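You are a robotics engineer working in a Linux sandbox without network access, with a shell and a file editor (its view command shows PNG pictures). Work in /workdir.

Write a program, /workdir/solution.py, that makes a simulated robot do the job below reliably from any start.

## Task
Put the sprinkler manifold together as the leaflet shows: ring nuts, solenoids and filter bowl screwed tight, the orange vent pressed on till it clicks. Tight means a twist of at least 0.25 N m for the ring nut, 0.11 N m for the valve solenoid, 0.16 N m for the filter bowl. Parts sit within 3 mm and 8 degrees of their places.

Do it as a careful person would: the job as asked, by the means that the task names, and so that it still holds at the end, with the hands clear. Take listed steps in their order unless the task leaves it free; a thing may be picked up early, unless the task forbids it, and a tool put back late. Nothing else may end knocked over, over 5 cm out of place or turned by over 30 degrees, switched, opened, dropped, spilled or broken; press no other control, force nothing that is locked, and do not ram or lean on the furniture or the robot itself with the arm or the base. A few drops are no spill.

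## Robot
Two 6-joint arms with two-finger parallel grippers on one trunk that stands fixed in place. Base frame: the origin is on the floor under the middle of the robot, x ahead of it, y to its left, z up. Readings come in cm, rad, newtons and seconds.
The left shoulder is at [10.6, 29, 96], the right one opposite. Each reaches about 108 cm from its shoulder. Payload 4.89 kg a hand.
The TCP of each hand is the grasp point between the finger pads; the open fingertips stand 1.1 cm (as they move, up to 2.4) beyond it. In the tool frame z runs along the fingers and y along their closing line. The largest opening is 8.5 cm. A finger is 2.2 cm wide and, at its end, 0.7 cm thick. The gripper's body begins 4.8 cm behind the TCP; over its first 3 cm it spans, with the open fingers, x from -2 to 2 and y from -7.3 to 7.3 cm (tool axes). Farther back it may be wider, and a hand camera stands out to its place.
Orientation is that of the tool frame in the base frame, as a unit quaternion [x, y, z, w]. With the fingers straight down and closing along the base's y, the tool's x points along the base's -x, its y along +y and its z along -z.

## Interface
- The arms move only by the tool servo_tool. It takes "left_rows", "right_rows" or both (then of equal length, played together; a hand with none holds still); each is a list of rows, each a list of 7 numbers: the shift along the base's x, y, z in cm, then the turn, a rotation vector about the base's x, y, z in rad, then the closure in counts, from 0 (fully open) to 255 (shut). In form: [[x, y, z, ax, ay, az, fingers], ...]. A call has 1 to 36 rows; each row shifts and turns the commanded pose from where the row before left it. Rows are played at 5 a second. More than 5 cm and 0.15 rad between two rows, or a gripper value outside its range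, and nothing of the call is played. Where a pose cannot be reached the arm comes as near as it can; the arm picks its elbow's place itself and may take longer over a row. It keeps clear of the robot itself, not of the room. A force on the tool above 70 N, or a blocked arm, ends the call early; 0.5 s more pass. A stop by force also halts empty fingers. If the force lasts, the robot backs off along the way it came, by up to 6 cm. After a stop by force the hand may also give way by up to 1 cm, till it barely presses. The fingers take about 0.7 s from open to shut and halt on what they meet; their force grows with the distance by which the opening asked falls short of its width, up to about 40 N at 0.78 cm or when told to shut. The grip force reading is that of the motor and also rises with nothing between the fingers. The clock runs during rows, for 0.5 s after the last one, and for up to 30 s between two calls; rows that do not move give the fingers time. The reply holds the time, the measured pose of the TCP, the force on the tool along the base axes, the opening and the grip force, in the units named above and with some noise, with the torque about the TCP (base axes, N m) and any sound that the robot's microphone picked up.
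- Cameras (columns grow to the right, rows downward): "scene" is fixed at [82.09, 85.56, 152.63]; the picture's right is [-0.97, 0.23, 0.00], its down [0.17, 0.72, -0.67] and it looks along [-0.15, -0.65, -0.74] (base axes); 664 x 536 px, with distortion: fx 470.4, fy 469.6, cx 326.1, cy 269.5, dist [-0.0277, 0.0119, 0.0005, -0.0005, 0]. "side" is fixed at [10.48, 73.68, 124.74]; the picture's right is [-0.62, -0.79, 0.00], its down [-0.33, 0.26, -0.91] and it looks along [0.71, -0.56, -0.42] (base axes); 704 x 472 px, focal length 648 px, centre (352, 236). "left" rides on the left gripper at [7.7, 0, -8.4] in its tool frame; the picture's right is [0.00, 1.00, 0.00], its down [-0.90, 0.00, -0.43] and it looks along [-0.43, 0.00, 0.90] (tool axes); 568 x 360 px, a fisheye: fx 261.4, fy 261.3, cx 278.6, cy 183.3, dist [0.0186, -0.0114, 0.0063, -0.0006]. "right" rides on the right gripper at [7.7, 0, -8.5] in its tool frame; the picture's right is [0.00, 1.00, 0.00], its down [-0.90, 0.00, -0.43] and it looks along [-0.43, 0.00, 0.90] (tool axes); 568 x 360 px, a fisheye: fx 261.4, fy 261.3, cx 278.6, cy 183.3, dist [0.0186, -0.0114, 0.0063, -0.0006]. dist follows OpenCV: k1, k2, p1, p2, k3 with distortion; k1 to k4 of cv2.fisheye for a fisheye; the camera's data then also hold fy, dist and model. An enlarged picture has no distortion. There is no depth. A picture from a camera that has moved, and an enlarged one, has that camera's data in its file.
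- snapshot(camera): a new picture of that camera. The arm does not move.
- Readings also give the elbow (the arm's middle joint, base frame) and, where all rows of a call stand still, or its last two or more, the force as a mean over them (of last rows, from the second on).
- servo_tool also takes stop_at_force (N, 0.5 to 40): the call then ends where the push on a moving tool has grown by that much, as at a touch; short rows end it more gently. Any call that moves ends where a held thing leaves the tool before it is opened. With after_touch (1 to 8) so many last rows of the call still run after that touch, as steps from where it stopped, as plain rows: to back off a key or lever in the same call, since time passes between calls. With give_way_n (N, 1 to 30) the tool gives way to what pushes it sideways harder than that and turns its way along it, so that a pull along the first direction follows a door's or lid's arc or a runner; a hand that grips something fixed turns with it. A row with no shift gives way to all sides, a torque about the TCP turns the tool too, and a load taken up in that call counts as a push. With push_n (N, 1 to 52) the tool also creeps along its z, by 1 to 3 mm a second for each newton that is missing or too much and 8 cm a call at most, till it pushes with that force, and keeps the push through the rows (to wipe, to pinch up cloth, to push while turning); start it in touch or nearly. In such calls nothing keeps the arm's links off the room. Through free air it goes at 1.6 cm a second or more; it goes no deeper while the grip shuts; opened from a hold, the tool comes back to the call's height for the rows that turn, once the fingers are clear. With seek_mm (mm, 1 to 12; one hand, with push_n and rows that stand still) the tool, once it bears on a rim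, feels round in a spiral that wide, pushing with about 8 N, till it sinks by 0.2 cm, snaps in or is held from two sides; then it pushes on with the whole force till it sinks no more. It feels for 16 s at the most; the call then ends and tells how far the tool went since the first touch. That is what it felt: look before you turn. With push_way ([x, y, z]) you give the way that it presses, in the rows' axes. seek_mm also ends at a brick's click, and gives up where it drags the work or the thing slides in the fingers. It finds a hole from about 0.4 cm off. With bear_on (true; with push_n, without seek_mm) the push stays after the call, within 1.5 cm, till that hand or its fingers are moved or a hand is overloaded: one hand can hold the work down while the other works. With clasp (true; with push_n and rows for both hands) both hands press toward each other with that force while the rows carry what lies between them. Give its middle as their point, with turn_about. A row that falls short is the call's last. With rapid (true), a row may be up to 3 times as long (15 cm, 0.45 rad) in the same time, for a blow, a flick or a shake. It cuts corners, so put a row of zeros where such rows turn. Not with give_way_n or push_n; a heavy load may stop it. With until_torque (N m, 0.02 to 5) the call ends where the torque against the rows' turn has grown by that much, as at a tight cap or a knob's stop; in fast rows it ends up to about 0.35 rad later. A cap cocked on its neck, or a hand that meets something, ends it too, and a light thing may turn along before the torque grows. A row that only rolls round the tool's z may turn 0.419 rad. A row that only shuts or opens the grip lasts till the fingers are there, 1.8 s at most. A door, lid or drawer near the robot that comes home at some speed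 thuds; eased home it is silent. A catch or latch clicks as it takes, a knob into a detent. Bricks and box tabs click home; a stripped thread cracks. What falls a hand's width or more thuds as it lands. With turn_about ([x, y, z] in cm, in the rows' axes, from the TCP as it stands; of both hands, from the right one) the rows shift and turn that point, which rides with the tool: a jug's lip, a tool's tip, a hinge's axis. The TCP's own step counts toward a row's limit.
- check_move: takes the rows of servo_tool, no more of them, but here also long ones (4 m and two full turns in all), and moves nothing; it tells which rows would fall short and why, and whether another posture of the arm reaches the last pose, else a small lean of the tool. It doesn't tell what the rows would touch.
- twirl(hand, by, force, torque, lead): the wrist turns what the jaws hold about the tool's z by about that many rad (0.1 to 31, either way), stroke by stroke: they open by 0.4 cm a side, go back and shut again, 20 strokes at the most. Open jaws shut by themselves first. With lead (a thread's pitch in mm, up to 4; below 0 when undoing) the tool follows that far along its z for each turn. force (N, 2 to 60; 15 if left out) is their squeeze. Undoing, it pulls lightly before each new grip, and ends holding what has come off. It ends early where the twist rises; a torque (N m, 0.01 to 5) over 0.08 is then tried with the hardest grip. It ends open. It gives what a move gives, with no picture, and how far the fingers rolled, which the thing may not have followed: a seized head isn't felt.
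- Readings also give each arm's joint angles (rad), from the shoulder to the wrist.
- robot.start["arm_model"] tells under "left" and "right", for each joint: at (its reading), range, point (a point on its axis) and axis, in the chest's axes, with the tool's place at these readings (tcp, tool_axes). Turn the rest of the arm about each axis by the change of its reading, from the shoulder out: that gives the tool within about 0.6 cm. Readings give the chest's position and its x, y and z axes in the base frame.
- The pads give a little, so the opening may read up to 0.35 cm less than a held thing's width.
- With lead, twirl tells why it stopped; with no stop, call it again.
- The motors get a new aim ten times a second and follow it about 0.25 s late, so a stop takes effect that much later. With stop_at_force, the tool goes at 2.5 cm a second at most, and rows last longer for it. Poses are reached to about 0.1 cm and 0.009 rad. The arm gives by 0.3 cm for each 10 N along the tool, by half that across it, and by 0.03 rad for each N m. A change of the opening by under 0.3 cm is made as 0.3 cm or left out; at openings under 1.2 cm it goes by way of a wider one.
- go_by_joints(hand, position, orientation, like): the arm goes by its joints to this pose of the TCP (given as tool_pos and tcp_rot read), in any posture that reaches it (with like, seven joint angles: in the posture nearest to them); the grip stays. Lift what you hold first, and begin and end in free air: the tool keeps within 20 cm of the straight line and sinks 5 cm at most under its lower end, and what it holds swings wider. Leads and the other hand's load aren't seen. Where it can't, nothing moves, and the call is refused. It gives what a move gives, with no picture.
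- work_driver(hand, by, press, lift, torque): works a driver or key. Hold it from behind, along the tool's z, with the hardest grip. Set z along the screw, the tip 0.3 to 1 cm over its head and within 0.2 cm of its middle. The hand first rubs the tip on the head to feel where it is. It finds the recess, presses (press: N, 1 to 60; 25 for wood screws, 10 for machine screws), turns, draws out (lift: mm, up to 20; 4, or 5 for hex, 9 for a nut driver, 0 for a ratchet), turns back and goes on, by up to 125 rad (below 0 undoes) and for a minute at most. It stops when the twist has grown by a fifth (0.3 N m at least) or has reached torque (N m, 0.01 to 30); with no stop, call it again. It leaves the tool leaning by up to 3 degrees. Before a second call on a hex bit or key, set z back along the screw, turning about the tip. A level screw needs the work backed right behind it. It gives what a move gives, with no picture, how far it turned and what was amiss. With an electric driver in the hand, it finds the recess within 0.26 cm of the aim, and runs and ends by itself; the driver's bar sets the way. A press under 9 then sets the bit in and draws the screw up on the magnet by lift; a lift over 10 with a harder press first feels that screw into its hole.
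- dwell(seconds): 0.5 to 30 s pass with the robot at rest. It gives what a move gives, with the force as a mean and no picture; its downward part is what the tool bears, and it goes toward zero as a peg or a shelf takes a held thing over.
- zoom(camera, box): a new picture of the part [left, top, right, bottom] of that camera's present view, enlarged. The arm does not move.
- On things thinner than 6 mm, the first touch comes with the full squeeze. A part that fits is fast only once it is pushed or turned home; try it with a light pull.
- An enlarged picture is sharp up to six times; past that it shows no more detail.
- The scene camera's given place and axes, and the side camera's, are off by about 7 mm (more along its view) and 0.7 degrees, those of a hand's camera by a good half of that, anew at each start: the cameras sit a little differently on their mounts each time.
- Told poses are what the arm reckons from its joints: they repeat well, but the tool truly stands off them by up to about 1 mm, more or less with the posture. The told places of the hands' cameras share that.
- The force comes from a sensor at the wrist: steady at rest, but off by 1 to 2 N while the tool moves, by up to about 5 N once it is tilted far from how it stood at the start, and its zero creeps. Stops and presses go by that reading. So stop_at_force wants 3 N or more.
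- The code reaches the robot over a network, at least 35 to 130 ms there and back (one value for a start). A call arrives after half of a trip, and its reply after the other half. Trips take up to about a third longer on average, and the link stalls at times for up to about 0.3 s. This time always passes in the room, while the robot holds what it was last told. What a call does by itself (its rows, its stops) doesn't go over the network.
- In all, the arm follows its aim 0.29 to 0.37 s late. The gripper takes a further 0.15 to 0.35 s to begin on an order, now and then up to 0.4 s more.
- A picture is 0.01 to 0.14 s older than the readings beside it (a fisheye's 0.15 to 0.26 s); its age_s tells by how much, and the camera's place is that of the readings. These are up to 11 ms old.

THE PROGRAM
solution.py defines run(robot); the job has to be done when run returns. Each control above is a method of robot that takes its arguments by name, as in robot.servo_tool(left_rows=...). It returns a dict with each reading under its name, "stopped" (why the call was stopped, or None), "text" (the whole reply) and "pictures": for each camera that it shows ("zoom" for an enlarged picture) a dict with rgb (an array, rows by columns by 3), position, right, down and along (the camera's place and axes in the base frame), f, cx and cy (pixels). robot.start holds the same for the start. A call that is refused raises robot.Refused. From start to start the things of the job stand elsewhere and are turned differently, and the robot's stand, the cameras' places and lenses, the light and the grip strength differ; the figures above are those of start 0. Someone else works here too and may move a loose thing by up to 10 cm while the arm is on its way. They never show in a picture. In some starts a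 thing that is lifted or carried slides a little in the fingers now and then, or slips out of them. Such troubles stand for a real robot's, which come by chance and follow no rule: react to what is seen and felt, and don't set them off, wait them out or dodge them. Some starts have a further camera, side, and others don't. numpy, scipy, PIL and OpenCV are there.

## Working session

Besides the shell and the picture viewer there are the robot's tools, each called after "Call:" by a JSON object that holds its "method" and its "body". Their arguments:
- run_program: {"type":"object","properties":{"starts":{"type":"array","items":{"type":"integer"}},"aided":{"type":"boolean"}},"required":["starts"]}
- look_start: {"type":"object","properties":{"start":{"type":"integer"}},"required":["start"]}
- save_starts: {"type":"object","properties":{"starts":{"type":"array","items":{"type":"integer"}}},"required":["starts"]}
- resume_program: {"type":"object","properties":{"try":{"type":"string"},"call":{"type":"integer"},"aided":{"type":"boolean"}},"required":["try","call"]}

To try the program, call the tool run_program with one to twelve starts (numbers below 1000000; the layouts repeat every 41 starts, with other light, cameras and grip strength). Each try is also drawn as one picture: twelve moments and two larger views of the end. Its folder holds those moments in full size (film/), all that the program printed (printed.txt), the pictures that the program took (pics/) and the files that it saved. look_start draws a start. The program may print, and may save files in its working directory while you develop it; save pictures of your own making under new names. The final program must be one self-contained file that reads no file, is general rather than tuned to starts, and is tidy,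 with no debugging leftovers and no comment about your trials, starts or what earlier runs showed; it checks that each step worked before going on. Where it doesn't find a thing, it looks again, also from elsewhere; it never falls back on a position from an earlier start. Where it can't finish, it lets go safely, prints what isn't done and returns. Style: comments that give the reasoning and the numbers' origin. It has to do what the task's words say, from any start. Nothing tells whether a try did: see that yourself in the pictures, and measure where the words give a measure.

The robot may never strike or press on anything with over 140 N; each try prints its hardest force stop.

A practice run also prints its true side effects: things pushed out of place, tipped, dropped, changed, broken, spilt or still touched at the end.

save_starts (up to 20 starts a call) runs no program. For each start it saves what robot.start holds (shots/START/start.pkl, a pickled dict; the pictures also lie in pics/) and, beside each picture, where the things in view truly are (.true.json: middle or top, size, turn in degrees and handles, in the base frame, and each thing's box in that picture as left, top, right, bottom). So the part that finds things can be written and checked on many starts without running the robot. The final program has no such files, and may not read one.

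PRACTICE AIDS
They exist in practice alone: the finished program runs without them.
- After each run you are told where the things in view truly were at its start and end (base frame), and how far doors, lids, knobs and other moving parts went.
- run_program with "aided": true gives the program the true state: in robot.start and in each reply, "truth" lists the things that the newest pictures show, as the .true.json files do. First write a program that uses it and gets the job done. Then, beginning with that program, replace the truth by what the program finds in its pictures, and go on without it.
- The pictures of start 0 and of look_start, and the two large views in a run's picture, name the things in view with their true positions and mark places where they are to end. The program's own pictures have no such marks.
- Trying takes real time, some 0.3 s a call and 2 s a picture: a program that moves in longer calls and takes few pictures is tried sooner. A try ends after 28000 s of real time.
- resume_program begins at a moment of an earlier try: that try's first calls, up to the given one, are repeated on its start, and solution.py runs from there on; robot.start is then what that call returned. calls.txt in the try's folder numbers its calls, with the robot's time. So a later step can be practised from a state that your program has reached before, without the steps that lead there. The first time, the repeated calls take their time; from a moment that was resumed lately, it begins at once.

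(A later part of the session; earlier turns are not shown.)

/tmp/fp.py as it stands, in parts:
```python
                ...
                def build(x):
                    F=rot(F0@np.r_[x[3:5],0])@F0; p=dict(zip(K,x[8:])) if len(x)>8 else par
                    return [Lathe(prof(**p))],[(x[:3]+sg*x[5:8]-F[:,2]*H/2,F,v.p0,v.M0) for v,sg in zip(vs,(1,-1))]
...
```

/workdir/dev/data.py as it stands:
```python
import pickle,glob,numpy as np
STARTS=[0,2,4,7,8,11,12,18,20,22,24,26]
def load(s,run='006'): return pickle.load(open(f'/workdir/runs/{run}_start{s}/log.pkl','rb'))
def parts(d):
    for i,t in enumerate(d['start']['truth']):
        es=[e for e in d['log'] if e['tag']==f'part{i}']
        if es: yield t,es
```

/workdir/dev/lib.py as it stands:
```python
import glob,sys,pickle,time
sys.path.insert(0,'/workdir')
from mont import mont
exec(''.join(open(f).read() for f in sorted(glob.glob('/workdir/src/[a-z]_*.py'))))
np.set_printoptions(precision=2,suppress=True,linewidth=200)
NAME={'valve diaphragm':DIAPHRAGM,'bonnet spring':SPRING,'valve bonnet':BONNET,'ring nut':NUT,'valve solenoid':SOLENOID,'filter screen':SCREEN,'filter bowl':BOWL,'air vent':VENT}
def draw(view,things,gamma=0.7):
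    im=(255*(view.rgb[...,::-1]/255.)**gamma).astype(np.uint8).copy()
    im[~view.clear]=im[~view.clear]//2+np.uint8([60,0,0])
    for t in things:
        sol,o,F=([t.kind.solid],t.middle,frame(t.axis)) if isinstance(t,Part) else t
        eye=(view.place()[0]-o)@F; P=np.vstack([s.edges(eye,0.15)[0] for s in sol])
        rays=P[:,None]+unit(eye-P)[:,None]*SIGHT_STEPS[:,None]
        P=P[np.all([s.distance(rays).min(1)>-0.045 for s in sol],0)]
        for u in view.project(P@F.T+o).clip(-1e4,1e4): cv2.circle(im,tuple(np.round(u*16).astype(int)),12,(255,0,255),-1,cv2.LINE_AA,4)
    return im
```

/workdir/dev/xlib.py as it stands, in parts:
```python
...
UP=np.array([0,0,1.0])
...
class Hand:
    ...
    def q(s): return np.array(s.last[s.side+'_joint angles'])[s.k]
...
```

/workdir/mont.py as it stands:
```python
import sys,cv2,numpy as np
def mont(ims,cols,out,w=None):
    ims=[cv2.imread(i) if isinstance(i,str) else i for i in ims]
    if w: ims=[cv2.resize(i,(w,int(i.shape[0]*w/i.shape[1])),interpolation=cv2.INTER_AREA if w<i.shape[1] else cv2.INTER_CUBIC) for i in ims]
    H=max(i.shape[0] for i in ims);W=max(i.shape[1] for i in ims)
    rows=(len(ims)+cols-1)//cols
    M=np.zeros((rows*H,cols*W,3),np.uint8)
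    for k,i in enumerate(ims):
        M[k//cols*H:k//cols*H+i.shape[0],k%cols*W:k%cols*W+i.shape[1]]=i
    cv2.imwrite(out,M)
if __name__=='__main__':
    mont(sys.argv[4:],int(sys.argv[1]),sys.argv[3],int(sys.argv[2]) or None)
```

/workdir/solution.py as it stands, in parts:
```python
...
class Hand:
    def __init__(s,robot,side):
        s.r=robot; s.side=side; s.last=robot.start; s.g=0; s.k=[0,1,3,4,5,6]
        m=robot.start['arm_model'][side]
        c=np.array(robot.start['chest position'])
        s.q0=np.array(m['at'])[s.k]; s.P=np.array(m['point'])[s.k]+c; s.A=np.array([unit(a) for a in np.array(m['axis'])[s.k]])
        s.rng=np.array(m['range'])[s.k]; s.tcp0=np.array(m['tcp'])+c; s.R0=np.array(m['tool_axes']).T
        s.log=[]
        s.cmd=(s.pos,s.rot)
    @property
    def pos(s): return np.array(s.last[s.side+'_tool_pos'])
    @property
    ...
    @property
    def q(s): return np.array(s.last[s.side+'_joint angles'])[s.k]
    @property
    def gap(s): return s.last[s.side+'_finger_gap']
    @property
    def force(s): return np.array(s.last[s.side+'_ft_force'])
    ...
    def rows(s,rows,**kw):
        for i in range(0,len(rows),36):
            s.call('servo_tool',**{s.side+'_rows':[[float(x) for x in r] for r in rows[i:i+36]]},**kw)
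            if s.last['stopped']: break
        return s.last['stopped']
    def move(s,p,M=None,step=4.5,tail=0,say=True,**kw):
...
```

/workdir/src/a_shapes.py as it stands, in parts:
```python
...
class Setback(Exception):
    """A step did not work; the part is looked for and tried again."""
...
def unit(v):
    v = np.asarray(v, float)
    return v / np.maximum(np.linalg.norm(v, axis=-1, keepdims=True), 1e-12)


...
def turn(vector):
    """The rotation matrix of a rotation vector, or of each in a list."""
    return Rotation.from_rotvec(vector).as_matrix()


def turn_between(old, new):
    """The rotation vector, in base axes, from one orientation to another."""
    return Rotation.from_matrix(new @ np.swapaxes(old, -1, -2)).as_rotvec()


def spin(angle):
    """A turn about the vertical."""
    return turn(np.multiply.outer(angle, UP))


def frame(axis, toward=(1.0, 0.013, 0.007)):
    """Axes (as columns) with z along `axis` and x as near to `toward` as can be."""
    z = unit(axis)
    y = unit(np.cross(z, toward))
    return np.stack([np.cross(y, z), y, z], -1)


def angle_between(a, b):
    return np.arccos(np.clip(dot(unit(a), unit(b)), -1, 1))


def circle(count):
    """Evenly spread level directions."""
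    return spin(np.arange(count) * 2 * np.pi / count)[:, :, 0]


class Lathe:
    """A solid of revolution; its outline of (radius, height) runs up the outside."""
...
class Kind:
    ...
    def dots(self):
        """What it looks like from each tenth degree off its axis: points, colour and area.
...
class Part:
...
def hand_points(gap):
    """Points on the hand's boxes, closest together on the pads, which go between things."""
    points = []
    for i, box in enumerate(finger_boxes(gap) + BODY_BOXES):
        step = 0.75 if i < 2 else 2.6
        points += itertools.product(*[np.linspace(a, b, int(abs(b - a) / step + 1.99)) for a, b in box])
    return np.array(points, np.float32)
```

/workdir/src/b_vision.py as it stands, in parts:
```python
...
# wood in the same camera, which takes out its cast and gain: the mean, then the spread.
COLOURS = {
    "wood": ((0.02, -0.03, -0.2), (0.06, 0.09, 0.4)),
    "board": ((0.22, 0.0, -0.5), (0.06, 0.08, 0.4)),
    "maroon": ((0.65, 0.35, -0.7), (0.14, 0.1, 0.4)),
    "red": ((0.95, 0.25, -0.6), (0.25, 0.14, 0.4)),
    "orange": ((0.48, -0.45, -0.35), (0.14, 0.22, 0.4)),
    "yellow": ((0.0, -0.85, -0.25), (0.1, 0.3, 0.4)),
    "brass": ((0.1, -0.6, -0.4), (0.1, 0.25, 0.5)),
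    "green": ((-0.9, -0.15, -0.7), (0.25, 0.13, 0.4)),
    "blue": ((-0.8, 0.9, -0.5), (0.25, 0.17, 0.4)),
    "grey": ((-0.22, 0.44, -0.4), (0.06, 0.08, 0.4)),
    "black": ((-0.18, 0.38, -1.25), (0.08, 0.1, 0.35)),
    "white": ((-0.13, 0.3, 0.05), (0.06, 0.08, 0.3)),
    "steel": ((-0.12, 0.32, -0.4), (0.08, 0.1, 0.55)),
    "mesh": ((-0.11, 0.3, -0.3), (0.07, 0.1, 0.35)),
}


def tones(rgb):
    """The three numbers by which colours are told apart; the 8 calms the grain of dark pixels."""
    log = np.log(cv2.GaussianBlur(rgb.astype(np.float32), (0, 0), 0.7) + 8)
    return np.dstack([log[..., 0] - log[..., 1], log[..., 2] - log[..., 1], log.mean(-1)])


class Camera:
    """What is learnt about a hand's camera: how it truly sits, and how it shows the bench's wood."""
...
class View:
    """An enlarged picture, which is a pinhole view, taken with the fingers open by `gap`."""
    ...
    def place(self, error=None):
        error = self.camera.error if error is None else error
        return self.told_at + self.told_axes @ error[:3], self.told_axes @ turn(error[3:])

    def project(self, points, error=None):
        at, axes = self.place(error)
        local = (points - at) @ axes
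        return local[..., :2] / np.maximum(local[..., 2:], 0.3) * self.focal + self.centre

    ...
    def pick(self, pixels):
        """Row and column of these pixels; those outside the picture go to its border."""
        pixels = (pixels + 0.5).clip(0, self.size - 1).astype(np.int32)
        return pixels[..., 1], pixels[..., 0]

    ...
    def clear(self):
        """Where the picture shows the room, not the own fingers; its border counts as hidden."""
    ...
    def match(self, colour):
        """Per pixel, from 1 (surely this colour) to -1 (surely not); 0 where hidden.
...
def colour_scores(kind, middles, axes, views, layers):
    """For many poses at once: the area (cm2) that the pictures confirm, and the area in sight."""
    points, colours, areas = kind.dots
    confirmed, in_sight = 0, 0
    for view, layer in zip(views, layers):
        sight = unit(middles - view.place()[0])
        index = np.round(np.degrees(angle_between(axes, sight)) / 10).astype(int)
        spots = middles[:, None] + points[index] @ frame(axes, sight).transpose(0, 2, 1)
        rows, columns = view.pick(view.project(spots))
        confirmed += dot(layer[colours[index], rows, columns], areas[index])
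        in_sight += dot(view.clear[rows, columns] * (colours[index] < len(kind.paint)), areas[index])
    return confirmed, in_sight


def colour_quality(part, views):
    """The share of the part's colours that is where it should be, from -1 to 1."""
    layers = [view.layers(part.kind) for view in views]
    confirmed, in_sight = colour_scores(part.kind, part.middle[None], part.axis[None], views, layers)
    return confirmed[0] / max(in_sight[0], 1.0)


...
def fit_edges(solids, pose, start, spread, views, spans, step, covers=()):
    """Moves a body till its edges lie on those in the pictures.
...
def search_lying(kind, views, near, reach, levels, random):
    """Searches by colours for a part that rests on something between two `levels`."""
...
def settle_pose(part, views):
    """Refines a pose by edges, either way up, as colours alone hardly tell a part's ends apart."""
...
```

```bash
cd /workdir/dev && cat > t_parts.py <<'E'
from lib import *
from data import *
from multiprocessing import Pool
C=pickle.load(open('../tmp/cams006.pkl','rb'))
def one(s):
    random=np.random.default_rng(0); d=load(s); cams={k:Camera() for k in('left','right')}; res=[]
    for k,c in cams.items(): c.error,c.wood=C[s][k]
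    for t,es in parts(d):
        if t['name'] not in NAME: continue
        kind=NAME[t['name']]; vs=[View(e['pic'],cams[e['side']],e['gap']) for e in es]; t0=time.time()
        p0=search_lying(kind,vs,np.array(t['centre'])+random.uniform(-.7,.7,3),0.8,(74,75.3),random)
        p,eq,cq=settle_pose(p0,vs); dt=time.time()-t0
        tilt=np.degrees(angle_between(p.axis,UP)); px={}
        P,Cc,A=kind.dots
        for v in vs:
            sight=unit(p.middle-v.place()[0]); i=int(round(np.degrees(angle_between(p.axis,sight))/10))
            r,c=v.pick(v.project(p.middle+P[i]@frame(p.axis,sight).T))
            for b,(_,col) in enumerate(kind.paint): px.setdefault(col,[]).append(v.tones[r,c][Cc[i]==b]-v.camera.wood)
        res.append(dict(s=s,kind=kind.name,err=p.middle-t['centre'],tilt=tilt,tt=t['tilt'],eq=eq,cq=cq,dt=dt,px=px,im=draw(vs[0],[p])[100:468,100:468],d0=np.linalg.norm(p0.middle-p.middle),da=np.degrees(min(angle_between(p0.axis,p.axis),angle_between(-p0.axis,p.axis)))))
    return res
if __name__=='__main__':
    R=sum(Pool(2).map(one,STARTS),[]); bad=[]
    for k in LEAFLET_ORDER:
        r=[x for x in R if x['kind']==k.name]; f=lambda key:np.percentile([x[key] for x in r],[0,50,100])
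        print(k.name,len(r),'cq',f('cq'),'eq',f('eq'),'d0',f('d0'),'da',f('da').round(),'t',f('dt')[1].round(2),'err',np.median([abs(x['err']) for x in r],0))
        for x in r:
            if abs(x['tilt']-x['tt'])>6 or np.linalg.norm(x['err'])>0.6: print('   BAD',x['s'],x['err'],round(x['tilt']),x['tt'],round(x['cq'],2),round(x['eq'],2)); bad.append(x['im']); x['bad']=1
    if '-c' in sys.argv:
      for col in COLOURS:
        g=[np.vstack(x['px'][col]) for x in R if col in x['px'] and 'bad' not in x]; g=[a for a in g if len(a)]
        if g: a=np.vstack(g); q=np.percentile(a,[5,16,50,84,95],axis=0); print(col,'med',q[2],'sd',(q[3]-q[1])/2,'5%',q[0],'95%',q[4],'between',np.std([np.median(b,0) for b in g],0))
    if bad: mont(bad[:18],6,'../tmp/m.png',250)
E
export OMP_NUM_THREADS=1 OPENBLAS_NUM_THREADS=1; time python3 t_parts.py -c
```

```text
diaphragm 24 cq [0.79 0.9  0.95] eq [0.5  0.79 0.92] d0 [0.01 0.07 0.15] da [1. 3. 8.] t 0.33 err [0.05 0.08 0.09]
   BAD 20 [ 0.14 -0.1  -0.13] 6 0 0.8 0.5
spring 24 cq [0.28 0.72 0.82] eq [0.49 0.73 0.84] d0 [0.01 0.06 0.1 ] da [0. 2. 4.] t 0.29 err [0.12 0.1  0.21]
   BAD 0 [ 0.08 -0.19 -0.03] 175 0 0.71 0.65
   BAD 2 [ 0.11  0.04 -0.21] 6 0 0.73 0.78
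   BAD 4 [-0.    0.27 -0.32] 179 0 0.75 0.76
   BAD 4 [-0.06  0.12 -0.06] 178 0 0.76 0.63
   BAD 7 [ 0.17  0.07 -0.31] 176 0 0.75 0.74
   BAD 8 [ 0.14 -0.1  -0.39] 176 0 0.82 0.76
   BAD 12 [-0.08 -0.2   0.07] 178 0 0.64 0.7
   BAD 22 [ 0.1  -0.23 -0.22] 6 0 0.7 0.77
   BAD 24 [-0.22  0.04 -0.01] 179 0 0.75 0.69
   BAD 24 [-0.34 -0.01  0.11] 178 0 0.66 0.64
   BAD 26 [ 0.17  0.1  -0.41] 175 0 0.71 0.63
   BAD 26 [ 0.25  0.01 -0.11] 174 0 0.71 0.62
bonnet 24 cq [0.89 0.93 0.98] eq [0.37 0.52 0.64] d0 [0.03 0.08 0.33] da [0. 2. 5.] t 0.34 err [0.07 0.1  0.19]
   BAD 0 [ 0.2  -0.13 -0.32] 25 32 0.98 0.57
   BAD 2 [ 0.04  0.02 -0.99] 178 0 0.95 0.54
   BAD 2 [-0.05 -0.02 -0.02] 14 23 0.92 0.37
   BAD 4 [-0.07  0.17 -0.17] 8 0 0.94 0.54
   BAD 4 [-0.05  0.26 -0.14] 10 22 0.9 0.4
   BAD 7 [ 0.13  0.12 -0.24] 7 0 0.94 0.51
   BAD 7 [-0.1   0.19  0.03] 6 0 0.89 0.49
   BAD 8 [ 0.04 -0.12  0.13] 9 0 0.89 0.52
   BAD 8 [ 0.12 -0.01 -0.31] 8 0 0.97 0.55
   BAD 11 [-0.13 -0.11  0.25] 8 0 0.92 0.53
   BAD 11 [ 0.03 -0.08 -0.89] 172 0 0.92 0.51
   BAD 12 [-0.06 -0.19 -0.03] 13 0 0.92 0.49
   BAD 18 [-0.07 -0.03 -0.33] 11 32 0.9 0.39
   BAD 18 [-0.03  0.02 -0.22] 7 0 0.96 0.54
   BAD 20 [ 0.07 -0.   -0.11] 10 0 0.97 0.52
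   BAD 20 [ 0.02 -0.03  0.  ] 12 4 0.92 0.5
   BAD 22 [ 0.02 -0.14 -0.04] 7 0 0.96 0.59
   BAD 24 [-0.21  0.02 -0.21] 9 24 0.93 0.44
   BAD 24 [-0.4   0.13 -0.88] 177 0 0.92 0.5
   BAD 26 [ 0.06  0.07 -0.25] 7 0 0.96 0.57
ring nut 24 cq [0.61 0.76 0.9 ] eq [0.41 0.7  0.86] d0 [0.02 0.07 0.19] da [2. 4. 8.] t 0.36 err [0.11 0.07 0.31]
   BAD 4 [ 0.48  0.66 -0.75] 1 0 0.9 0.78
   BAD 4 [ 0.55  0.6  -0.67] 12 17 0.85 0.67
   BAD 12 [ 0.15  0.02 -0.31] 12 19 0.8 0.5
   BAD 18 [ 0.02  0.16 -0.54] 10 19 0.71 0.41
   BAD 18 [ 0.14  0.04 -0.68] 13 20 0.76 0.49
solenoid 24 cq [0.47 0.62 0.71] eq [0.41 0.52 0.67] d0 [0.03 0.1  0.2 ] da [0. 2. 5.] t 0.4 err [0.13 0.1  0.37]
   BAD 0 [ 0.01  0.08 -0.39] 81 90 0.71 0.52
   BAD 2 [ 0.09 -0.09 -0.41] 82 90 0.62 0.52
   BAD 4 [ 0.53  0.75 -0.76] 84 90 0.63 0.5
   BAD 4 [ 0.72  0.71 -0.74] 84 90 0.65 0.41
   BAD 8 [ 0.03 -0.09 -0.4 ] 80 90 0.71 0.52
   BAD 8 [-0.13 -0.08 -0.22] 82 90 0.63 0.52
   BAD 11 [-0.22  0.14 -0.23] 82 90 0.67 0.67
   BAD 18 [ 0.05  0.12 -0.57] 83 90 0.58 0.52
   BAD 20 [ 0.24 -0.05 -0.61] 83 90 0.7 0.55
filter screen 12 cq [0.15 0.33 0.87] eq [0.38 0.81 0.95] d0 [0.03 0.16 0.26] da [1. 1. 3.] t 0.36 err [0.09 0.09 0.2 ]
   BAD 0 [ 0.14 -0.22 -0.2 ] 180 0 0.36 0.88
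   BAD 2 [ 0.05 -0.   -0.1 ] 180 0 0.34 0.95
   BAD 4 [ 0.22  0.14 -0.82] 179 0 0.58 0.65
   BAD 7 [ 0.09  0.08 -0.21] 180 0 0.23 0.92
   BAD 12 [ 0.02 -0.23  0.1 ] 178 0 0.15 0.61
   BAD 18 [ 0.09  0.   -0.29] 180 0 0.19 0.77
   BAD 20 [0.97 0.93 0.2 ] 149 0 0.2 0.38
   BAD 22 [ 0.03 -0.18 -0.1 ] 180 0 0.21 0.93
   BAD 24 [-0.28  0.   -0.1 ] 180 0 0.31 0.8
   BAD 26 [ 0.13  0.09 -0.3 ] 180 0 0.53 0.77
filter bowl 12 cq [0.51 0.72 0.9 ] eq [0.25 0.42 0.68] d0 [0.02 0.13 0.33] da [0. 1. 3.] t 0.34 err [0.18 0.08 0.24]
   BAD 0 [ 0.07  0.01 -0.76] 5 0 0.63 0.38
   BAD 4 [ 0.49  0.44 -0.3 ] 107 108 0.58 0.36
   BAD 7 [ 0.79  0.04 -0.23] 89 89 0.8 0.3
   BAD 11 [ 0.44  0.33 -0.64] 13 0 0.58 0.27
   BAD 24 [ 0.3   0.09 -0.53] 97 94 0.83 0.54
air vent 11 cq [0.23 0.52 0.59] eq [0.28 0.34 0.6 ] d0 [0.08 0.1  0.15] da [1. 2. 4.] t 0.33 err [0.17 0.12 0.12]
   BAD 0 [ 0.2   0.27 -0.98] 13 0 0.52 0.35
   BAD 4 [ 0.58  0.8  -0.28] 6 0 0.59 0.34
   BAD 7 [ 0.35 -0.03  0.02] 6 0 0.52 0.28
   BAD 18 [ 0.14  0.45 -0.88] 16 0 0.54 0.28
   BAD 20 [ 0.17 -0.27 -0.19] 7 0 0.23 0.33
   BAD 22 [-0.06 -0.24  0.08] 163 0 0.31 0.32
maroon med [ 0.51  0.23 -0.43] sd [0.06 0.02 0.18] 5% [ 0.4   0.16 -0.95] 95% [ 0.62  0.25 -0.25] between [0.01 0.01 0.08]
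red med [ 0.91  0.13 -0.63] sd [0.2  0.14 0.38] 5% [ 0.31 -0.05 -1.15] 95% [ 1.08  0.28 -0.16] between [0.   0.   0.05]
orange med [ 0.37 -0.39 -0.35] sd [0.14 0.25 0.46] 5% [ 0.16 -0.68 -1.22] 95% [ 0.55 -0.04  0.02] between [0.04 0.07 0.17]
yellow med [-0.02 -0.8  -0.26] sd [0.08 0.42 0.39] 5% [-0.18 -1.28 -1.08] 95% [0.11 0.06 0.16] between [0.03 0.19 0.11]
brass med [ 0.08 -0.27 -1.34] sd [0.1  0.41 0.32] 5% [-0.05 -0.8  -1.62] 95% [ 0.25  0.2  -0.51] between [0.08 0.28 0.26]
green med [-0.73 -0.1  -0.47] sd [0.12 0.1  0.36] 5% [-0.93 -0.28 -1.23] 95% [-0.46  0.02 -0.18] between [0.03 0.02 0.07]
blue med [-0.6   0.76 -0.4 ] sd [0.19 0.09 0.37] 5% [-0.79  0.32 -1.14] 95% [-0.09  0.85  0.04] between [0.06 0.03 0.15]
grey med [-0.19  0.35 -0.06] sd [0.05 0.05 0.35] 5% [-0.21  0.17 -0.86] 95% [-0.04  0.37  0.16] between [0.01 0.01 0.07]
black med [-0.13  0.31 -0.96] sd [0.09 0.12 0.37] 5% [-0.19 -0.07 -1.57] 95% [ 0.07  0.36 -0.37] between [0.01 0.02 0.11]
white med [-0.12  0.27  0.24] sd [0.07 0.05 0.3 ] 5% [-0.2   0.17 -0.27] 95% [0.02 0.34 0.58] between [0.02 0.01 0.1 ]
steel med [-0.13  0.29 -0.13] sd [0.08 0.09 0.38] 5% [-0.2   0.03 -0.66] 95% [0.03 0.36 0.47] between [0.02 0.03 0.08]
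mesh med [-0.16  0.34 -0.06] sd [0.07 0.08 0.29] 5% [-0.2   0.14 -0.57] 95% [-0.02  0.37  0.32] between [0.   0.   0.07]
real	0m31.070s
user	0m59.485s
sys	0m1.038s
```

View /workdir/tmp/m.png

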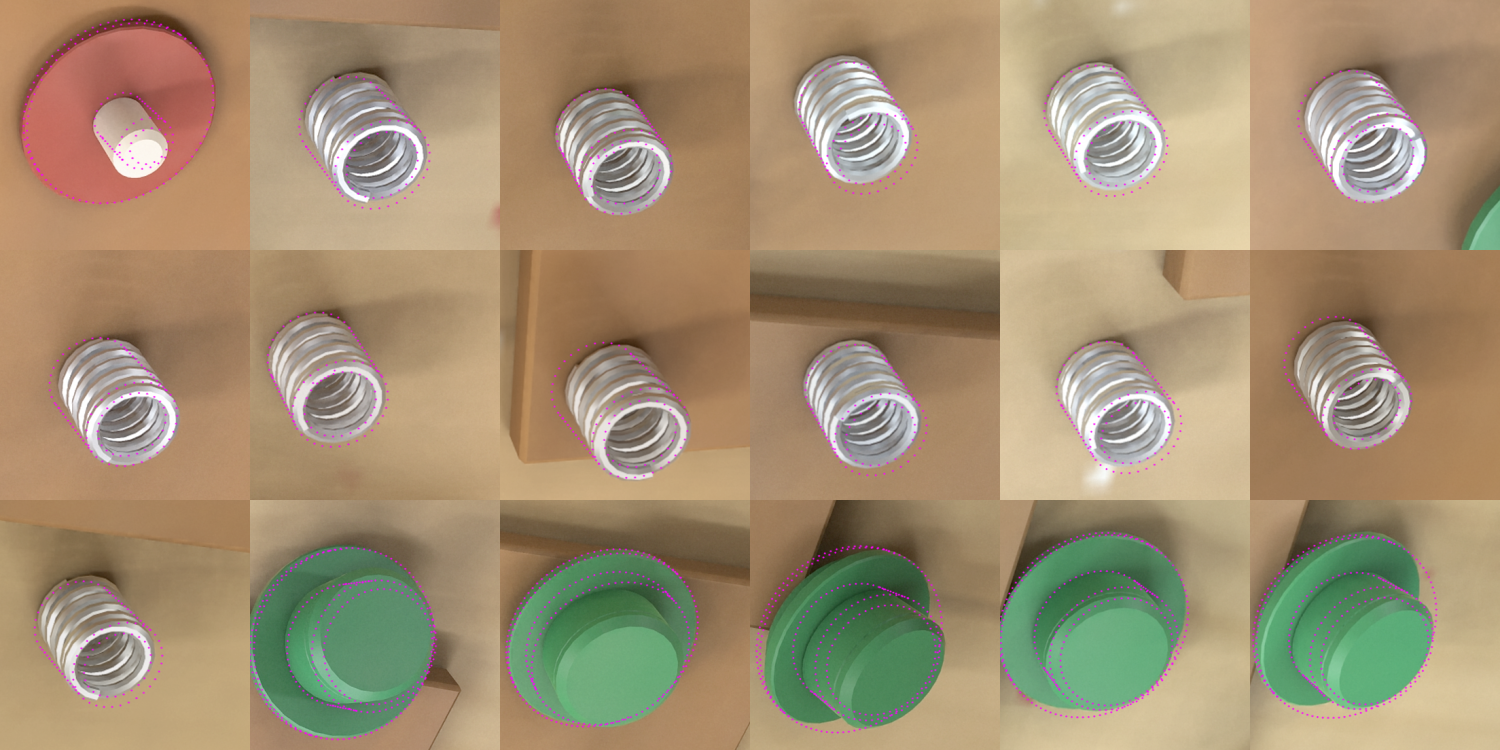

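```bash
cd /workdir/src && cat > c_bench.py <<'E'


# ---------------------------------------------------------------- the bench and what is on it

def disc(radius):
    size = 2 * round(radius / Bench.CELL) + 1
    return cv2.getStructuringElement(cv2.MORPH_ELLIPSE, (size, size))


class Bench:
    """What is known of the workplace, and a height map of it to keep the hands clear."""

    CELL = 0.2
    LOW, HIGH = np.array([36.0, -60.0]), np.array([126.0, 94.0])   # all that the arms reach of it
    BOARD, HOLDER = 1.2, 2.1   # heights of the parts boards, and of the pegs and rings on them

    def __init__(self):
        self.level = 74.0   # a workbench's height, till it is measured
        self.cells = np.dstack(np.meshgrid(*map(np.arange, self.LOW, self.HIGH, [self.CELL] * 2), indexing="ij"))
        self.fixed = np.full(self.cells.shape[:2], self.level + 12, np.float32)   # unseen, so keep high
        self.bare = np.zeros(self.fixed.shape, bool)      # flat wood, to set a part down on
        self.clutter = np.zeros(self.fixed.shape, bool)   # the leaflet, the rag, the floor
        self.origin, self.yaw = None, 0.0                 # of the manifold
        self.fitted = []                                  # (kind, seat) of what is on it
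        self.loose = []
        self.update()

    def cell(self, points):
        index = ((points[..., :2] - self.LOW) / self.CELL + 0.5).clip(0, np.array(self.fixed.shape) - 1)
        index = index.astype(np.int32)
        return index[..., 0], index[..., 1]

    def on_manifold(self, points):
        return np.asarray(points) @ spin(self.yaw).T + self.origin

    def over_manifold(self, points, margin=0.0):
        local = (points[..., :2] - self.origin[:2]) @ spin(self.yaw)[:2, :2]
        return (np.abs(local) < BASE_SIZE[:2] / 2 + margin).all(-1)

    def seated(self, kind, seat, height):
        """Such a part upright on its seat, with its underside at this height."""
        return Part(kind, self.on_manifold([*seat, height + kind.height / 2]), UP)

    def manifold_solids(self):
        return MANIFOLD_BODY + [Lathe(kind.outline, (*seat, kind.home)) for kind, seat in self.fitted]

    def update(self):
        """Draws the height map anew, in three copies that make things wider by different margins."""
        heights = self.fixed.copy()
        skins = [part.kind.solid.skin @ frame(part.axis).T + part.middle for part in self.loose]
        if self.origin is not None:
            heights[self.over_manifold(self.cells)] = self.origin[2] + BASE_SIZE[2]
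            skins += [self.on_manifold(solid.skin) for solid in self.manifold_solids()]
        for skin in skins:
            np.maximum.at(heights, self.cell(skin), skin[:, 2])
        self.heights = heights
        self.near, self.roomy, self.wide = (cv2.dilate(heights, disc(margin)) for margin in (0.2, 0.8, 2.4))

    def headroom(self, points, heights):
        """How far the lowest of each set of points is above the height map."""
        return (points[..., 2] - heights[self.cell(points)]).min(-1)

    def plan(self, views, colour, height):
        """A colour's match on a level plane, as a map; the mean of the views that show each cell."""
        total, count = 0, 0
        for view in views:
            pixels = view.pick(view.project(np.dstack([self.cells, np.full(self.fixed.shape, height)])))
            total, count = total + view.match(colour)[pixels], count + view.clear[pixels]
        return np.float32(total / np.maximum(count, 1)), count > 0

    def find_manifold(self, views):
        """Tries every place and turn for the colours of its marks; returns how well they match."""
        maps = {colour: cv2.blur(self.plan(views, colour, self.level + marks[:, 2].mean())[0], (5, 5))
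                for colour, marks in MANIFOLD_MARKS.items()}
        black = cv2.blur(np.maximum(maps["black"], 0), (75, 75))[::4, ::4]
        places = self.cells[::4, ::4][black > 0.04]
        best = -1.0
        for yaw in np.radians(np.arange(0, 360, 4)) if len(places) else []:
            scores = sum(weight * maps[colour][self.cell(places[:, None] + (marks @ spin(yaw).T)[:, :2])].mean(1)
                         for weight, (colour, marks) in zip((0.55, 0.15, 0.15, 0.15), MANIFOLD_MARKS.items()))
            if scores.max() > best:
                best, self.origin, self.yaw = scores.max(), np.r_[places[scores.argmax()], self.level], yaw
        return best

    def fit_manifold(self, views, spread, spans, covers=()):
        """Refines the manifold's place by edges; `spread` is the doubt in shift, level and turn."""
        def pose(x, view):
            return x[:3], spin(x[3]), view.camera.error

        x, quality = fit_edges(self.manifold_solids(), pose, np.r_[self.origin, self.yaw],
                               np.array(spread)[[0, 0, 1, 2]], views, spans, 0.25, covers)
        return x[:3], x[3], quality

    def map_fixtures(self, views):
        """Enters the bench's front edge, the boards with their holders, and the larger clutter."""
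        def without_specks(mask, radius):
            return cv2.morphologyEx(np.uint8(mask), cv2.MORPH_OPEN, disc(radius))

        wood, seen = self.plan(views, "wood", self.level)
        self.fixed[:] = self.level
        boards = np.zeros(self.fixed.shape, np.uint8)
        brown = without_specks(self.plan(views, "board", self.level + self.BOARD)[0] > 0, 0.6)
        for outline in cv2.findContours(brown, cv2.RETR_EXTERNAL, cv2.CHAIN_APPROX_NONE)[0]:
            if cv2.contourArea(outline) * self.CELL ** 2 > 200:   # a board has 528 cm2
                cv2.fillConvexPoly(boards, cv2.boxPoints(cv2.minAreaRect(outline)).round().astype(np.int32), 1)
        pale = without_specks(self.plan(views, "wood", self.level + self.HOLDER)[0] > 0, 0.2)
        holders = cv2.morphologyEx(pale & cv2.erode(boards, disc(2)), cv2.MORPH_CLOSE, disc(1))
        self.fixed[boards > 0] += self.BOARD
        self.fixed[holders > 0] = self.level + self.HOLDER

        # No part is 7 cm across, so any larger patch that is not wood is clutter. Its shape is
        # not known; a heap that rises 2 in 1 from its outline covers the rag and the leaflet.
        other = (wood <= 0) & (boards == 0) & ~self.over_manifold(self.cells, 2)
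        self.clutter = without_specks(other, 3.5) > 0
        heap = 2 * self.CELL * cv2.distanceTransform(np.uint8(self.clutter), cv2.DIST_L2, 5)
        self.fixed += np.minimum(heap, np.where(self.cells[..., 0] > 104, 28, 15)) * seen
        self.fixed[~seen] = self.level + np.minimum(heap, 15)[~seen]
        front = np.argmax((wood > 0).sum(1) > 0.5 * np.maximum(seen.sum(1), 100))
        self.fixed[:front] = self.level
        self.fixed[:max(front - round(2 / self.CELL), 0)] = 0
        self.bare = cv2.erode(np.uint8(~self.clutter), disc(7)) > 0

    def find_parts(self, views, random):
        """All the loose parts that these wide pictures show, the surest first."""
        found = []
        for kind in LEAFLET_ORDER:
            for near in self.likely_places(kind, views):
                showing = [view for view in views if view.clear[view.pick(view.project(near))]]
                if not showing:
                    continue
                top = BASE_SIZE[2] + 4.5 if self.over_manifold(near) else self.BOARD + 0.1
                part = search_lying(kind, showing, near, 0.9, (self.level, self.level + top), random)
                quality = colour_quality(part, showing)
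                if quality > 0.25:
                    found.append((quality * kind.dots[2][:, :160].sum(1).mean() ** 0.5, quality, part))
        # Where two readings take up the same room, the one that explains more stands.
        parts = []
        for _, quality, part in sorted(found, key=lambda entry: -entry[0]):
            if not any(overlap(part, other) for _, other in parts):
                parts.append((quality, part))
        return sorted(parts, key=lambda entry: -entry[0])

    def likely_places(self, kind, views):
        """A few places where a patch of the part's size shows its colours, off manifold and clutter."""
        height = self.level + 2
        own = np.max([self.plan(views, colour, height)[0] for _, colour in kind.paint], 0).clip(0, 1)
        own[self.over_manifold(self.cells) | (cv2.erode(np.uint8(self.clutter), disc(1)) > 0)] = 0
        size = np.sqrt(kind.dots[2][:, :160].sum(1).mean()) / self.CELL
        response = cv2.GaussianBlur(own, (0, 0), 0.35 * size) - cv2.GaussianBlur(own, (0, 0), 0.9 * size)
        for _ in range(len(kind.seats) + 3):
            peak = np.unravel_index(response.argmax(), response.shape)
            if response[peak] < 0.1:
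                return
            yield np.r_[self.cells[peak], height]
            cv2.circle(response, peak[::-1], int(0.9 * size), 0, -1)


def overlap(a, b):
    """Whether a good share of one part lies within the other's outer bounds."""
    def share(a, b):
        local = (a.kind.solid.skin[::7] @ frame(a.axis).T + a.middle - b.middle) @ frame(b.axis)
        return np.mean((np.hypot(local[:, 0], local[:, 1]) < b.kind.radius + 0.2)
                       & (np.abs(local[:, 2]) < b.kind.height / 2 + 0.2))

    return np.linalg.norm(a.middle - b.middle) < 7 and max(share(a, b), share(b, a)) > 0.3
E
cat > d_arm.py <<'E'


# ---------------------------------------------------------------- the arms

FINGERS_DOWN = np.diag([-1.0, 1.0, -1.0])   # with the camera on the robot's side
JOINTS = [0, 1, 3, 4, 5, 6]                 # the third of the seven readings is no joint


def hand_axes(yaw, pitch):
    """Fingers down, turned by `yaw`; a pitch below 0 swings them away from the camera's side."""
    return spin(yaw) @ FINGERS_DOWN @ turn(np.multiply.outer(pitch, [0, 1.0, 0]))


def carried(points, at, axes):
    """Points of the tool frame in the base frame, for one pose of the TCP or for many."""
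    return points @ np.swapaxes(axes, -1, -2) + at[..., None, :]


class Arm:
    """One arm with its gripper and camera. The right one is the left one's mirror image."""

    def __init__(self, robot, side, bench):
        self.robot, self.side, self.bench = robot, side, bench
        self.reply, self.camera = robot.start, Camera()
        self.lens = robot.start["pictures"][side]
        self.closure, self.load = 0, None   # `load` is the held part, in the tool frame
        self.aim = self.at, self.axes

        model = robot.start["arm_model"][side]
        points, axes, self.limits = (np.array(model[key])[JOINTS] for key in ("point", "axis", "range"))
        chest = np.array(robot.start["chest axes"])
        self.base = robot.start["chest position"] + points[0] @ chest
        self.own_axes = chest.T * [1, np.sign(points[0, 1]), 1]
        self.upper, self.fore = np.linalg.norm(np.cross(np.diff(points[1:4], axis=0), axes[1]), axis=1)
        self.offset = abs((points[5] - points[0]) @ axes[1])
        self.link = abs((points[5] - points[4]) @ axes[4])
        self.hand = abs((model["tcp"] - points[4]) @ axes[5])

    def reading(self, name):
        return np.array(self.reply[f"{self.side}_{name}"], float)

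    @property
    def at(self):
        return self.reading("tool_pos")

    @property
    def axes(self):
        return Rotation.from_quat(self.reading("tcp_rot")).as_matrix()

    @property
    def gap(self):
        return float(self.reading("finger_gap"))

    @property
    def joints(self):
        return self.reading("joint angles")[JOINTS]

    # ---- kinematics, in the posture with the elbow up

    def solve(self, at, axes):
        """Joint angles for poses of the TCP; NaN where one is out of reach or near a joint's end."""
        x, z = axes[..., 0] @ self.own_axes, axes[..., 2] @ self.own_axes
        wrist = (at - self.base) @ self.own_axes - self.hand * z
        with np.errstate(invalid="ignore"):
            heading = (np.arctan2(wrist[..., 1], wrist[..., 0])
                       + np.arcsin(self.offset / np.hypot(wrist[..., 0], wrist[..., 1]).clip(self.offset)))
            out, across = np.moveaxis(spin(heading), -1, 0)[:2]
            link = unit(np.cross(z, across))
            end = wrist - self.link * link
            ahead, high = dot(end, out), end[..., 2]
            elbow = np.arccos((ahead ** 2 + high ** 2 - self.upper ** 2 - self.fore ** 2)
                              / (2 * self.upper * self.fore))
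            shoulder = np.arctan2(ahead, high) - np.arctan2(self.fore * np.sin(elbow),
                                                            self.upper + self.fore * np.cos(elbow))
            joints = np.stack([-heading, shoulder, elbow, shoulder + elbow + np.arctan2(link[..., 2], dot(link, out)),
                               np.pi / 2 + np.arcsin(dot(z, across)),
                               np.arctan2(dot(np.cross(link, x), z), -dot(link, x))], -1)
        good = ((joints > self.limits[:, 0] + 0.07) & (joints < self.limits[:, 1] - 0.07)).all(-1)
        good &= np.abs(dot(z, across)) < 0.88   # beyond, two wrist axes line up and whip round
        return np.where(good[..., None], joints, np.nan)

    def forward(self, joints):
        """The TCP's place and axes, and the middles of the bulky wrist joints."""
        out, across = np.moveaxis(spin(-joints[..., 0]), -1, 0)[:2]
        shoulder, elbow, pitch, swing, roll = np.moveaxis(joints[..., None], -2, 0)[1:]
        slope = shoulder + elbow
        end = (self.upper * (np.sin(shoulder) * out + np.cos(shoulder) * UP)
               + self.fore * (np.sin(slope) * out + np.cos(slope) * UP))
        link = np.cos(slope - pitch) * out - np.sin(slope - pitch) * UP
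        z = np.sin(swing) * np.cross(across, link) - np.cos(swing) * across
        x = np.sin(roll) * np.cross(z, link) - np.cos(roll) * link
        wrist = end - self.offset * across + self.link * link
        points = np.stack([wrist + self.hand * z, end, wrist - self.link * link, wrist], -2)
        points = points @ self.own_axes.T + self.base
        x, z = x @ self.own_axes.T, z @ self.own_axes.T
        return points[..., 0, :], np.stack([x, np.cross(z, x), z], -1), points[..., 1:, :]

    def wrist_is_clear(self, joints):
        """Whether balls of 7 cm round the wrist joints stay off the bench and its things."""
        shell = np.r_[[-7 * UP], 5 * circle(6) - 5 * UP]
        points = self.forward(joints)[2][..., None, :] + shell
        return self.bench.headroom(points, self.bench.wide).min(-1) > 0

    def strain(self, at, axes):
        """A cost for poses: none in easy ones, more toward full stretch, endless in impossible ones."""
        joints = self.solve(at, axes)
        good = ~np.isnan(joints[:, 0])
        if good.any():
            good[good] = self.wrist_is_clear(joints[good])
        return np.where(good, 2 * np.maximum(0, 0.45 - joints[:, 2]), np.inf)

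    # ---- moving

    def call(self, control, **arguments):
        self.reply = getattr(self.robot, control)(**arguments)
        self.aim = self.at, self.axes
        return self.reply["stopped"]

    def play(self, places, axes, still=0, **options):
        """Goes through these poses; returns why it was stopped, if it was."""
        places, axes = np.r_[[self.aim[0]], places], np.r_[[self.aim[1]], axes]
        rows = np.r_[np.c_[np.diff(places, axis=0), turn_between(axes[:-1], axes[1:])], np.zeros((still, 6))]
        rows = [row + [self.closure] for row in rows.tolist()]
        for first in range(0, len(rows), 36):
            stopped = self.call("servo_tool", **{f"{self.side}_rows": rows[first:first + 36]}, **options)
            if stopped:
                return stopped
        # Rows add to the commanded pose, round which the arm settles within about 1 mm. Going
        # on from the readings alone would add that scatter to the next move.
        miss, twist = self.at - places[-1], turn_between(axes[-1], self.axes)
        if np.linalg.norm(miss) < 0.25 and np.linalg.norm(twist) < 0.02:
            self.aim = places[-1] + 0.3 * miss, turn(0.3 * twist) @ axes[-1]
        return None

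    def glide(self, at, axes=None, step=3.0, still=0, **options):
        """Moves the TCP along a straight line."""
        start, start_axes = self.aim
        twist = np.zeros(3) if axes is None else turn_between(start_axes, axes)
        count = int(max(np.linalg.norm(at - start) / step, np.linalg.norm(twist) / 0.12)) + 1
        shares = np.arange(1, count + 1)[:, None] / count
        return self.play(start + shares * (at - start), turn(shares * twist) @ start_axes, still, **options)

    def swing(self, start, goal):
        """Poses along a straight way in joint angles, within the limits of 5 cm and 0.15 rad a row."""
        for count in itertools.count(max(1, int(np.abs(goal - start).max() / 0.15))):
            joints = np.linspace(start, goal, count + 1)
            at, axes, _ = self.forward(joints)
            if (np.linalg.norm(np.diff(at, axis=0), axis=1).max() < 4.3
                    and np.linalg.norm(turn_between(axes[:-1], axes[1:]), axis=1).max() < 0.135):
                return joints, at, axes

    def raised(self, at, axes, height):
        """A place at least this high over `at`, drawn toward the shoulder as far as reach demands."""
        inward = unit((self.base - at) * [1, 1, 0])
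        places = np.r_[at[:2], max(at[2], height)] + np.arange(0, 30, 0.5)[:, None] * inward
        joints = self.solve(places, np.broadcast_to(axes, (len(places), 3, 3)))
        first = np.argmax(~np.isnan(joints[:, 0]))
        return places[first], joints[first]

    def travel(self, at, axes, still=0):
        """Goes up, across and down to a pose, no higher than need be: a part that slips falls less."""
        outline = hand_points(round(self.gap, 1))
        if self.load:
            outline = np.r_[outline, self.load.kind.solid.skin[::9] @ frame(self.load.axis).T + self.load.middle]
        for height in np.arange(min(self.at[2], at[2]), 118, 1.5):
            (leave, start), (arrive, goal) = self.raised(*self.aim, height), self.raised(at, axes, height)
            start = self.joints if np.isnan(start[0]) else start
            if np.isnan(goal[0]):
                continue
            joints, places, turns = self.swing(start, goal)
            if (self.bench.headroom(carried(outline, places, turns), self.bench.wide).min() > 1.5
                    and self.wrist_is_clear(joints).all()):
                break
        else:
            raise Setback("no free way for the arm")
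        if height > self.aim[0][2] + 0.3:
            self.expect_free(self.glide(leave))
        # The model is a few mm off the readings; both ends are bent onto the poses that are meant.
        shares = np.linspace(0, 1, len(places))[:, None]
        places = places + (1 - shares) * (self.aim[0] - places[0]) + shares * (arrive - places[-1])
        turns = turn((1 - shares) * turn_between(turns[0], self.aim[1])) @ turns
        there = np.linalg.norm(arrive - at) < 0.01
        self.expect_free(self.play(places[1:], turns[1:], still * there))
        if not there:
            self.expect_free(self.glide(at, axes, 1.5, still))

    def expect_free(self, stopped):
        if self.load and self.gap < 0.3:
            self.load = None
            raise Setback("the part slipped out of the fingers")
        if stopped:
            raise Setback(f"the {self.side} arm was stopped: {stopped}")

    def grip(self, gap):
        """Sets the opening; 0 squeezes with full force."""
        self.closure = int(np.clip(255 * (1 - gap / WIDEST), 0, 255))
        self.glide(self.aim[0], still=1)

    def park(self):
        """Waits high up before its own shoulder, out of the other arm's way and sight."""
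        place = self.base + self.own_axes @ [46, 2, 12]
        if np.linalg.norm(self.at - place) > 2:
            self.travel(place, FINGERS_DOWN)

    # ---- looking

    def zoom(self, box):
        picture = self.robot.zoom(camera=self.side, box=[int(round(edge)) for edge in box])["pictures"]["zoom"]
        return View(picture, self.camera, self.gap)

    def look(self, point, radius):
        """An enlarged picture of a ball round `point`. The lens maps angles evenly to pixels."""
        local = (point - self.at - self.axes @ CAMERA_AT) @ self.axes @ CAMERA_AXES
        focal, size = self.lens["f"], np.array(self.lens["rgb"].shape[1::-1])
        centre = unit(local[:2]) * angle_between(local, UP) * focal + [self.lens["cx"], self.lens["cy"]]
        half = min(focal * np.arctan(radius / np.linalg.norm(local)), 160)
        centre = centre.clip(half, size - half)
        return self.zoom(np.r_[centre - half, centre + half])

    def viewpoints(self, point, distance, yaws, pitches, aside=0.0, above=0.2):
        """Poses that show `point` so many rad off the picture's middle, and their cost."""
        axes = hand_axes(yaws, pitches)
        at = point - axes @ (CAMERA_AT + distance * CAMERA_AXES @ unit([np.tan(aside), -np.tan(above), 1]))
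        room = self.bench.headroom(carried(hand_points(WIDEST), at, axes), self.bench.wide)
        return at, axes, self.strain(at, axes) + np.where(room > 1.5, 0, np.inf)

    def visit(self, at, axes, point, radius):
        # A picture is up to 0.26 s old and the arm 0.37 s late, hence the rows that stand still.
        self.travel(at, axes, still=3)
        return self.look(point, radius)

    def heading(self, point):
        return np.arctan2(*(point - self.base)[1::-1])

    def look_closely(self, point, radius, turned=0.0):
        """Three pictures, about 35 degrees apart, from a hand turned by about `turned`."""
        self.grip(WIDEST)
        turns, pitches = np.array(list(itertools.product(np.arange(-2.4, 2.5, 0.4), (0, -0.2, -0.4, -0.6, -0.8)))).T
        for distance in (22, 27, 33):
            sets = [self.viewpoints(point, distance, self.heading(point) + turns, pitches, *offsets)
                    for offsets in ((-0.3, 0.0), (0.3, 0.0), (0.0, 0.42))]
            costs = sum(cost for _, _, cost in sets) + np.abs(turns - turned) - 2 * pitches
            best = costs.argmin()
            if np.isfinite(costs[best]):
                return [self.visit(at[best], axes[best], point, radius) for at, axes, _ in sets]
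        raise Setback("no place to look from")

    def look_round(self, point, radius):
        """Up to six pictures with the hand turned and tilted in ways as different as reach allows."""
        turns, pitches, distances = np.array(list(itertools.product(
            np.arange(-2.1, 2.2, 0.35), (0.3, 0, -0.3, -0.6, -0.8), (24, 30)))).T
        at, axes, costs = self.viewpoints(point, distances[:, None], self.heading(point) + turns, pitches)
        at, axes, turns = (values[np.isfinite(costs)] for values in (at, axes, turns))
        chosen = [np.abs(turns).argmin()]
        while len(chosen) < min(6, len(at)):
            apart = [np.linalg.norm(axes - axes[i], axis=1) @ [1, 1, 2.5] for i in chosen]
            chosen.append(np.min(apart, 0).argmax())
        return [self.visit(at[i], axes[i], point, radius) for i in sorted(chosen, key=lambda i: turns[i])]

    def survey(self, shift=0.0):
        """Wide pictures of this arm's half of the bench, from 40 cm above it."""
        self.grip(WIDEST)
        places = {"left": [(84, 62), (72, 48), (82, 34), (72, 18)], "right": [(80, -26), (70, -12), (72, 4)]}
        views = []
        for x, y in places[self.side]:
            at = self.raised(np.array([x - abs(shift), y + shift, 0]), FINGERS_DOWN, self.bench.level + 31)[0]
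            self.travel(at, FINGERS_DOWN, still=3)
            views.append(self.zoom([self.lens["cx"] - 160, 0, self.lens["cx"] + 160, 320]))
        if self.camera.wood is None:
            # Most of what is warm and pale in these pictures is the bench.
            pixels = np.vstack([view.tones[view.clear][::7] for view in views])
            warm = pixels[(pixels[:, 1] < -0.12) & (pixels[:, 0] > 0)]
            self.camera.wood = np.median(warm[warm[:, 0] < np.percentile(warm[:, 0], 20) + 0.1], 0)
        return views
E
python3 - <<'E'
s=open('b_vision.py').read()
a=s.index('COLOURS = {'); b=s.index('def tones')
s=s[:a]+'''COLOURS = {
    "wood": ((0.02, -0.02, -0.2), (0.05, 0.08, 0.4)),
    "board": ((0.2, 0.0, -0.4), (0.05, 0.07, 0.4)),
    "maroon": ((0.53, 0.23, -0.5), (0.11, 0.06, 0.4)),
    "red": ((0.92, 0.17, -0.6), (0.2, 0.13, 0.4)),
    "orange": ((0.42, -0.45, -0.4), (0.12, 0.2, 0.45)),
    "yellow": ((0.0, -0.9, -0.3), (0.09, 0.3, 0.4)),
    "brass": ((0.08, -0.55, -0.5), (0.1, 0.25, 0.55)),
    "green": ((-0.74, -0.11, -0.55), (0.17, 0.11, 0.45)),
    "blue": ((-0.62, 0.77, -0.45), (0.16, 0.1, 0.45)),
    "grey": ((-0.17, 0.33, -0.2), (0.06, 0.07, 0.4)),
    "black": ((-0.13, 0.3, -1.05), (0.07, 0.08, 0.35)),
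    "white": ((-0.12, 0.27, 0.2), (0.07, 0.07, 0.3)),
    "steel": ((-0.12, 0.28, -0.15), (0.08, 0.09, 0.4)),
    "mesh": ((-0.14, 0.31, -0.1), (0.07, 0.09, 0.33)),
}


'''+s[b:]
open('b_vision.py','w').write(s)
E
cd ../dev && cat > h_rec.py <<'E'
import sys,pickle,time,traceback
np.set_printoptions(precision=2,suppress=True,linewidth=200)
def run(robot):
    sys.stdout=open('log.txt','w',buffering=1); rec={'truth':robot.start['truth'],'start':{k:v for k,v in robot.start.items() if k!='pictures'}}
    pack=lambda vs:[(dict(rgb=v.rgb,f=v.focal,cx=v.centre[0]+.5,cy=v.centre[1]+.5,position=v.told_at,along=v.told_axes[:,2],right=v.told_axes[:,0]),v.gap) for v in vs]
    try:
        B=Bench(); L,Rr=Arm(robot,'left',B),Arm(robot,'right',B); A={'left':L,'right':Rr}
        for a in (L,Rr): print(a.solve(a.at,a.axes)-a.joints,a.forward(a.joints)[0]-a.at)
        Rr.park(); sl=L.survey(); L.park(); sr=Rr.survey(); Rr.park(); rec['survey']={'left':pack(sl),'right':pack(sr)}
        m=robot.start['truth'][0]; print('find',B.find_manifold(sl+sr),B.origin,np.degrees(B.yaw),m['centre'],m['yaw'])
        B.origin=np.r_[m['centre'][:2],74]; B.yaw=np.radians(m['yaw']); B.map_fixtures(sl+sr)
        K={k.name.split()[-1]:k for k in LEAFLET_ORDER}
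        T=[t for t in robot.start['truth'] if t['name'].split()[-1] in K]
        B.loose=[Part(K[t['name'].split()[-1]],np.array(t['centre']),UP) for t in T]; B.update()
        rec['cal']={}; rec['parts']=[]
        for a in (L,Rr):
            rec['cal'][a.side]=pack(a.look_round(B.origin+3*UP,14)); print('cal',a.reply['time'])
            for t,p in zip(T,B.loose):
                if (p.middle[1]>20)==(a is L):
                    try: rec['parts'].append((t,a.side,pack(a.look_closely(p.middle+[.3,-.3,0],np.hypot(p.kind.radius,p.kind.height/2)+2))))
                    except Setback as e: print(t,e)
            a.park()
    except Exception: traceback.print_exc(file=sys.stdout)
    pickle.dump(rec,open('log.pkl','wb'))
E
cat > build.sh <<'E'
#!/bin/bash
cd /workdir; cat src/[a-z]_*.py "$@" > solution.py; python3 -m py_compile solution.py
E
chmod +x build.sh; cat > t_kin.py <<'E'
from lib import *
class Rb: start=pickle.load(open('../shots/0/start.pkl','rb'))
B=Bench()
for side in('left','right'):
    a=Arm(Rb,side,B); print(a.upper,a.fore,a.offset,a.link,a.hand,a.solve(a.at,a.axes)-a.joints,a.forward(a.joints)[0]-a.at,turn_between(a.forward(a.joints)[1],a.axes))
    q=np.array([[0.38,0.87,1.87,3.55,1.39,-0.16]]*2); print(a.forward(q)[0],a.solve(*a.forward(q)[:2]), a.strain(*a.forward(q)[:2]))
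print(len(hand_points(3.0)),CAMERA_AXES,Rb.start['pictures']['left'].keys())
E
python3 t_kin.py; ./build.sh dev/h_rec.py
```

```text
42.49637665196881 39.20000246053855 13.407804000000002 9.995887999999997 24.204969999999996 [-0. -0. -0. -0. -0. -0.] [-0.01 -0.02 -0.05] [-0. -0. -0.]
[[66.21 -1.15 78.13]
 [66.21 -1.15 78.13]] [[ 0.38  0.87  1.87  3.55  1.39 -0.16]
 [ 0.38  0.87  1.87  3.55  1.39 -0.16]] [inf inf]
42.49898337293405 39.19268386537942 13.381070999999995 10.001476 24.203329000000004 [ 0. -0.  0.  0.  0.  0.] [ 0.02 -0.05 -0.02] [ 0. -0. -0.]
[[66.22  1.18 78.15]
 [66.22  1.18 78.15]] [[ 0.38  0.87  1.87  3.55  1.39 -0.16]
 [ 0.38  0.87  1.87  3.55  1.39 -0.16]] [inf inf]
442 [[ 0.   -0.9  -0.43]
 [ 1.    0.    0.  ]
 [ 0.   -0.43  0.9 ]] dict_keys(['position', 'right', 'down', 'along', 'f', 'cx', 'cy', 'fy', 'dist', 'model', 'age_s', 'rgb'])
```

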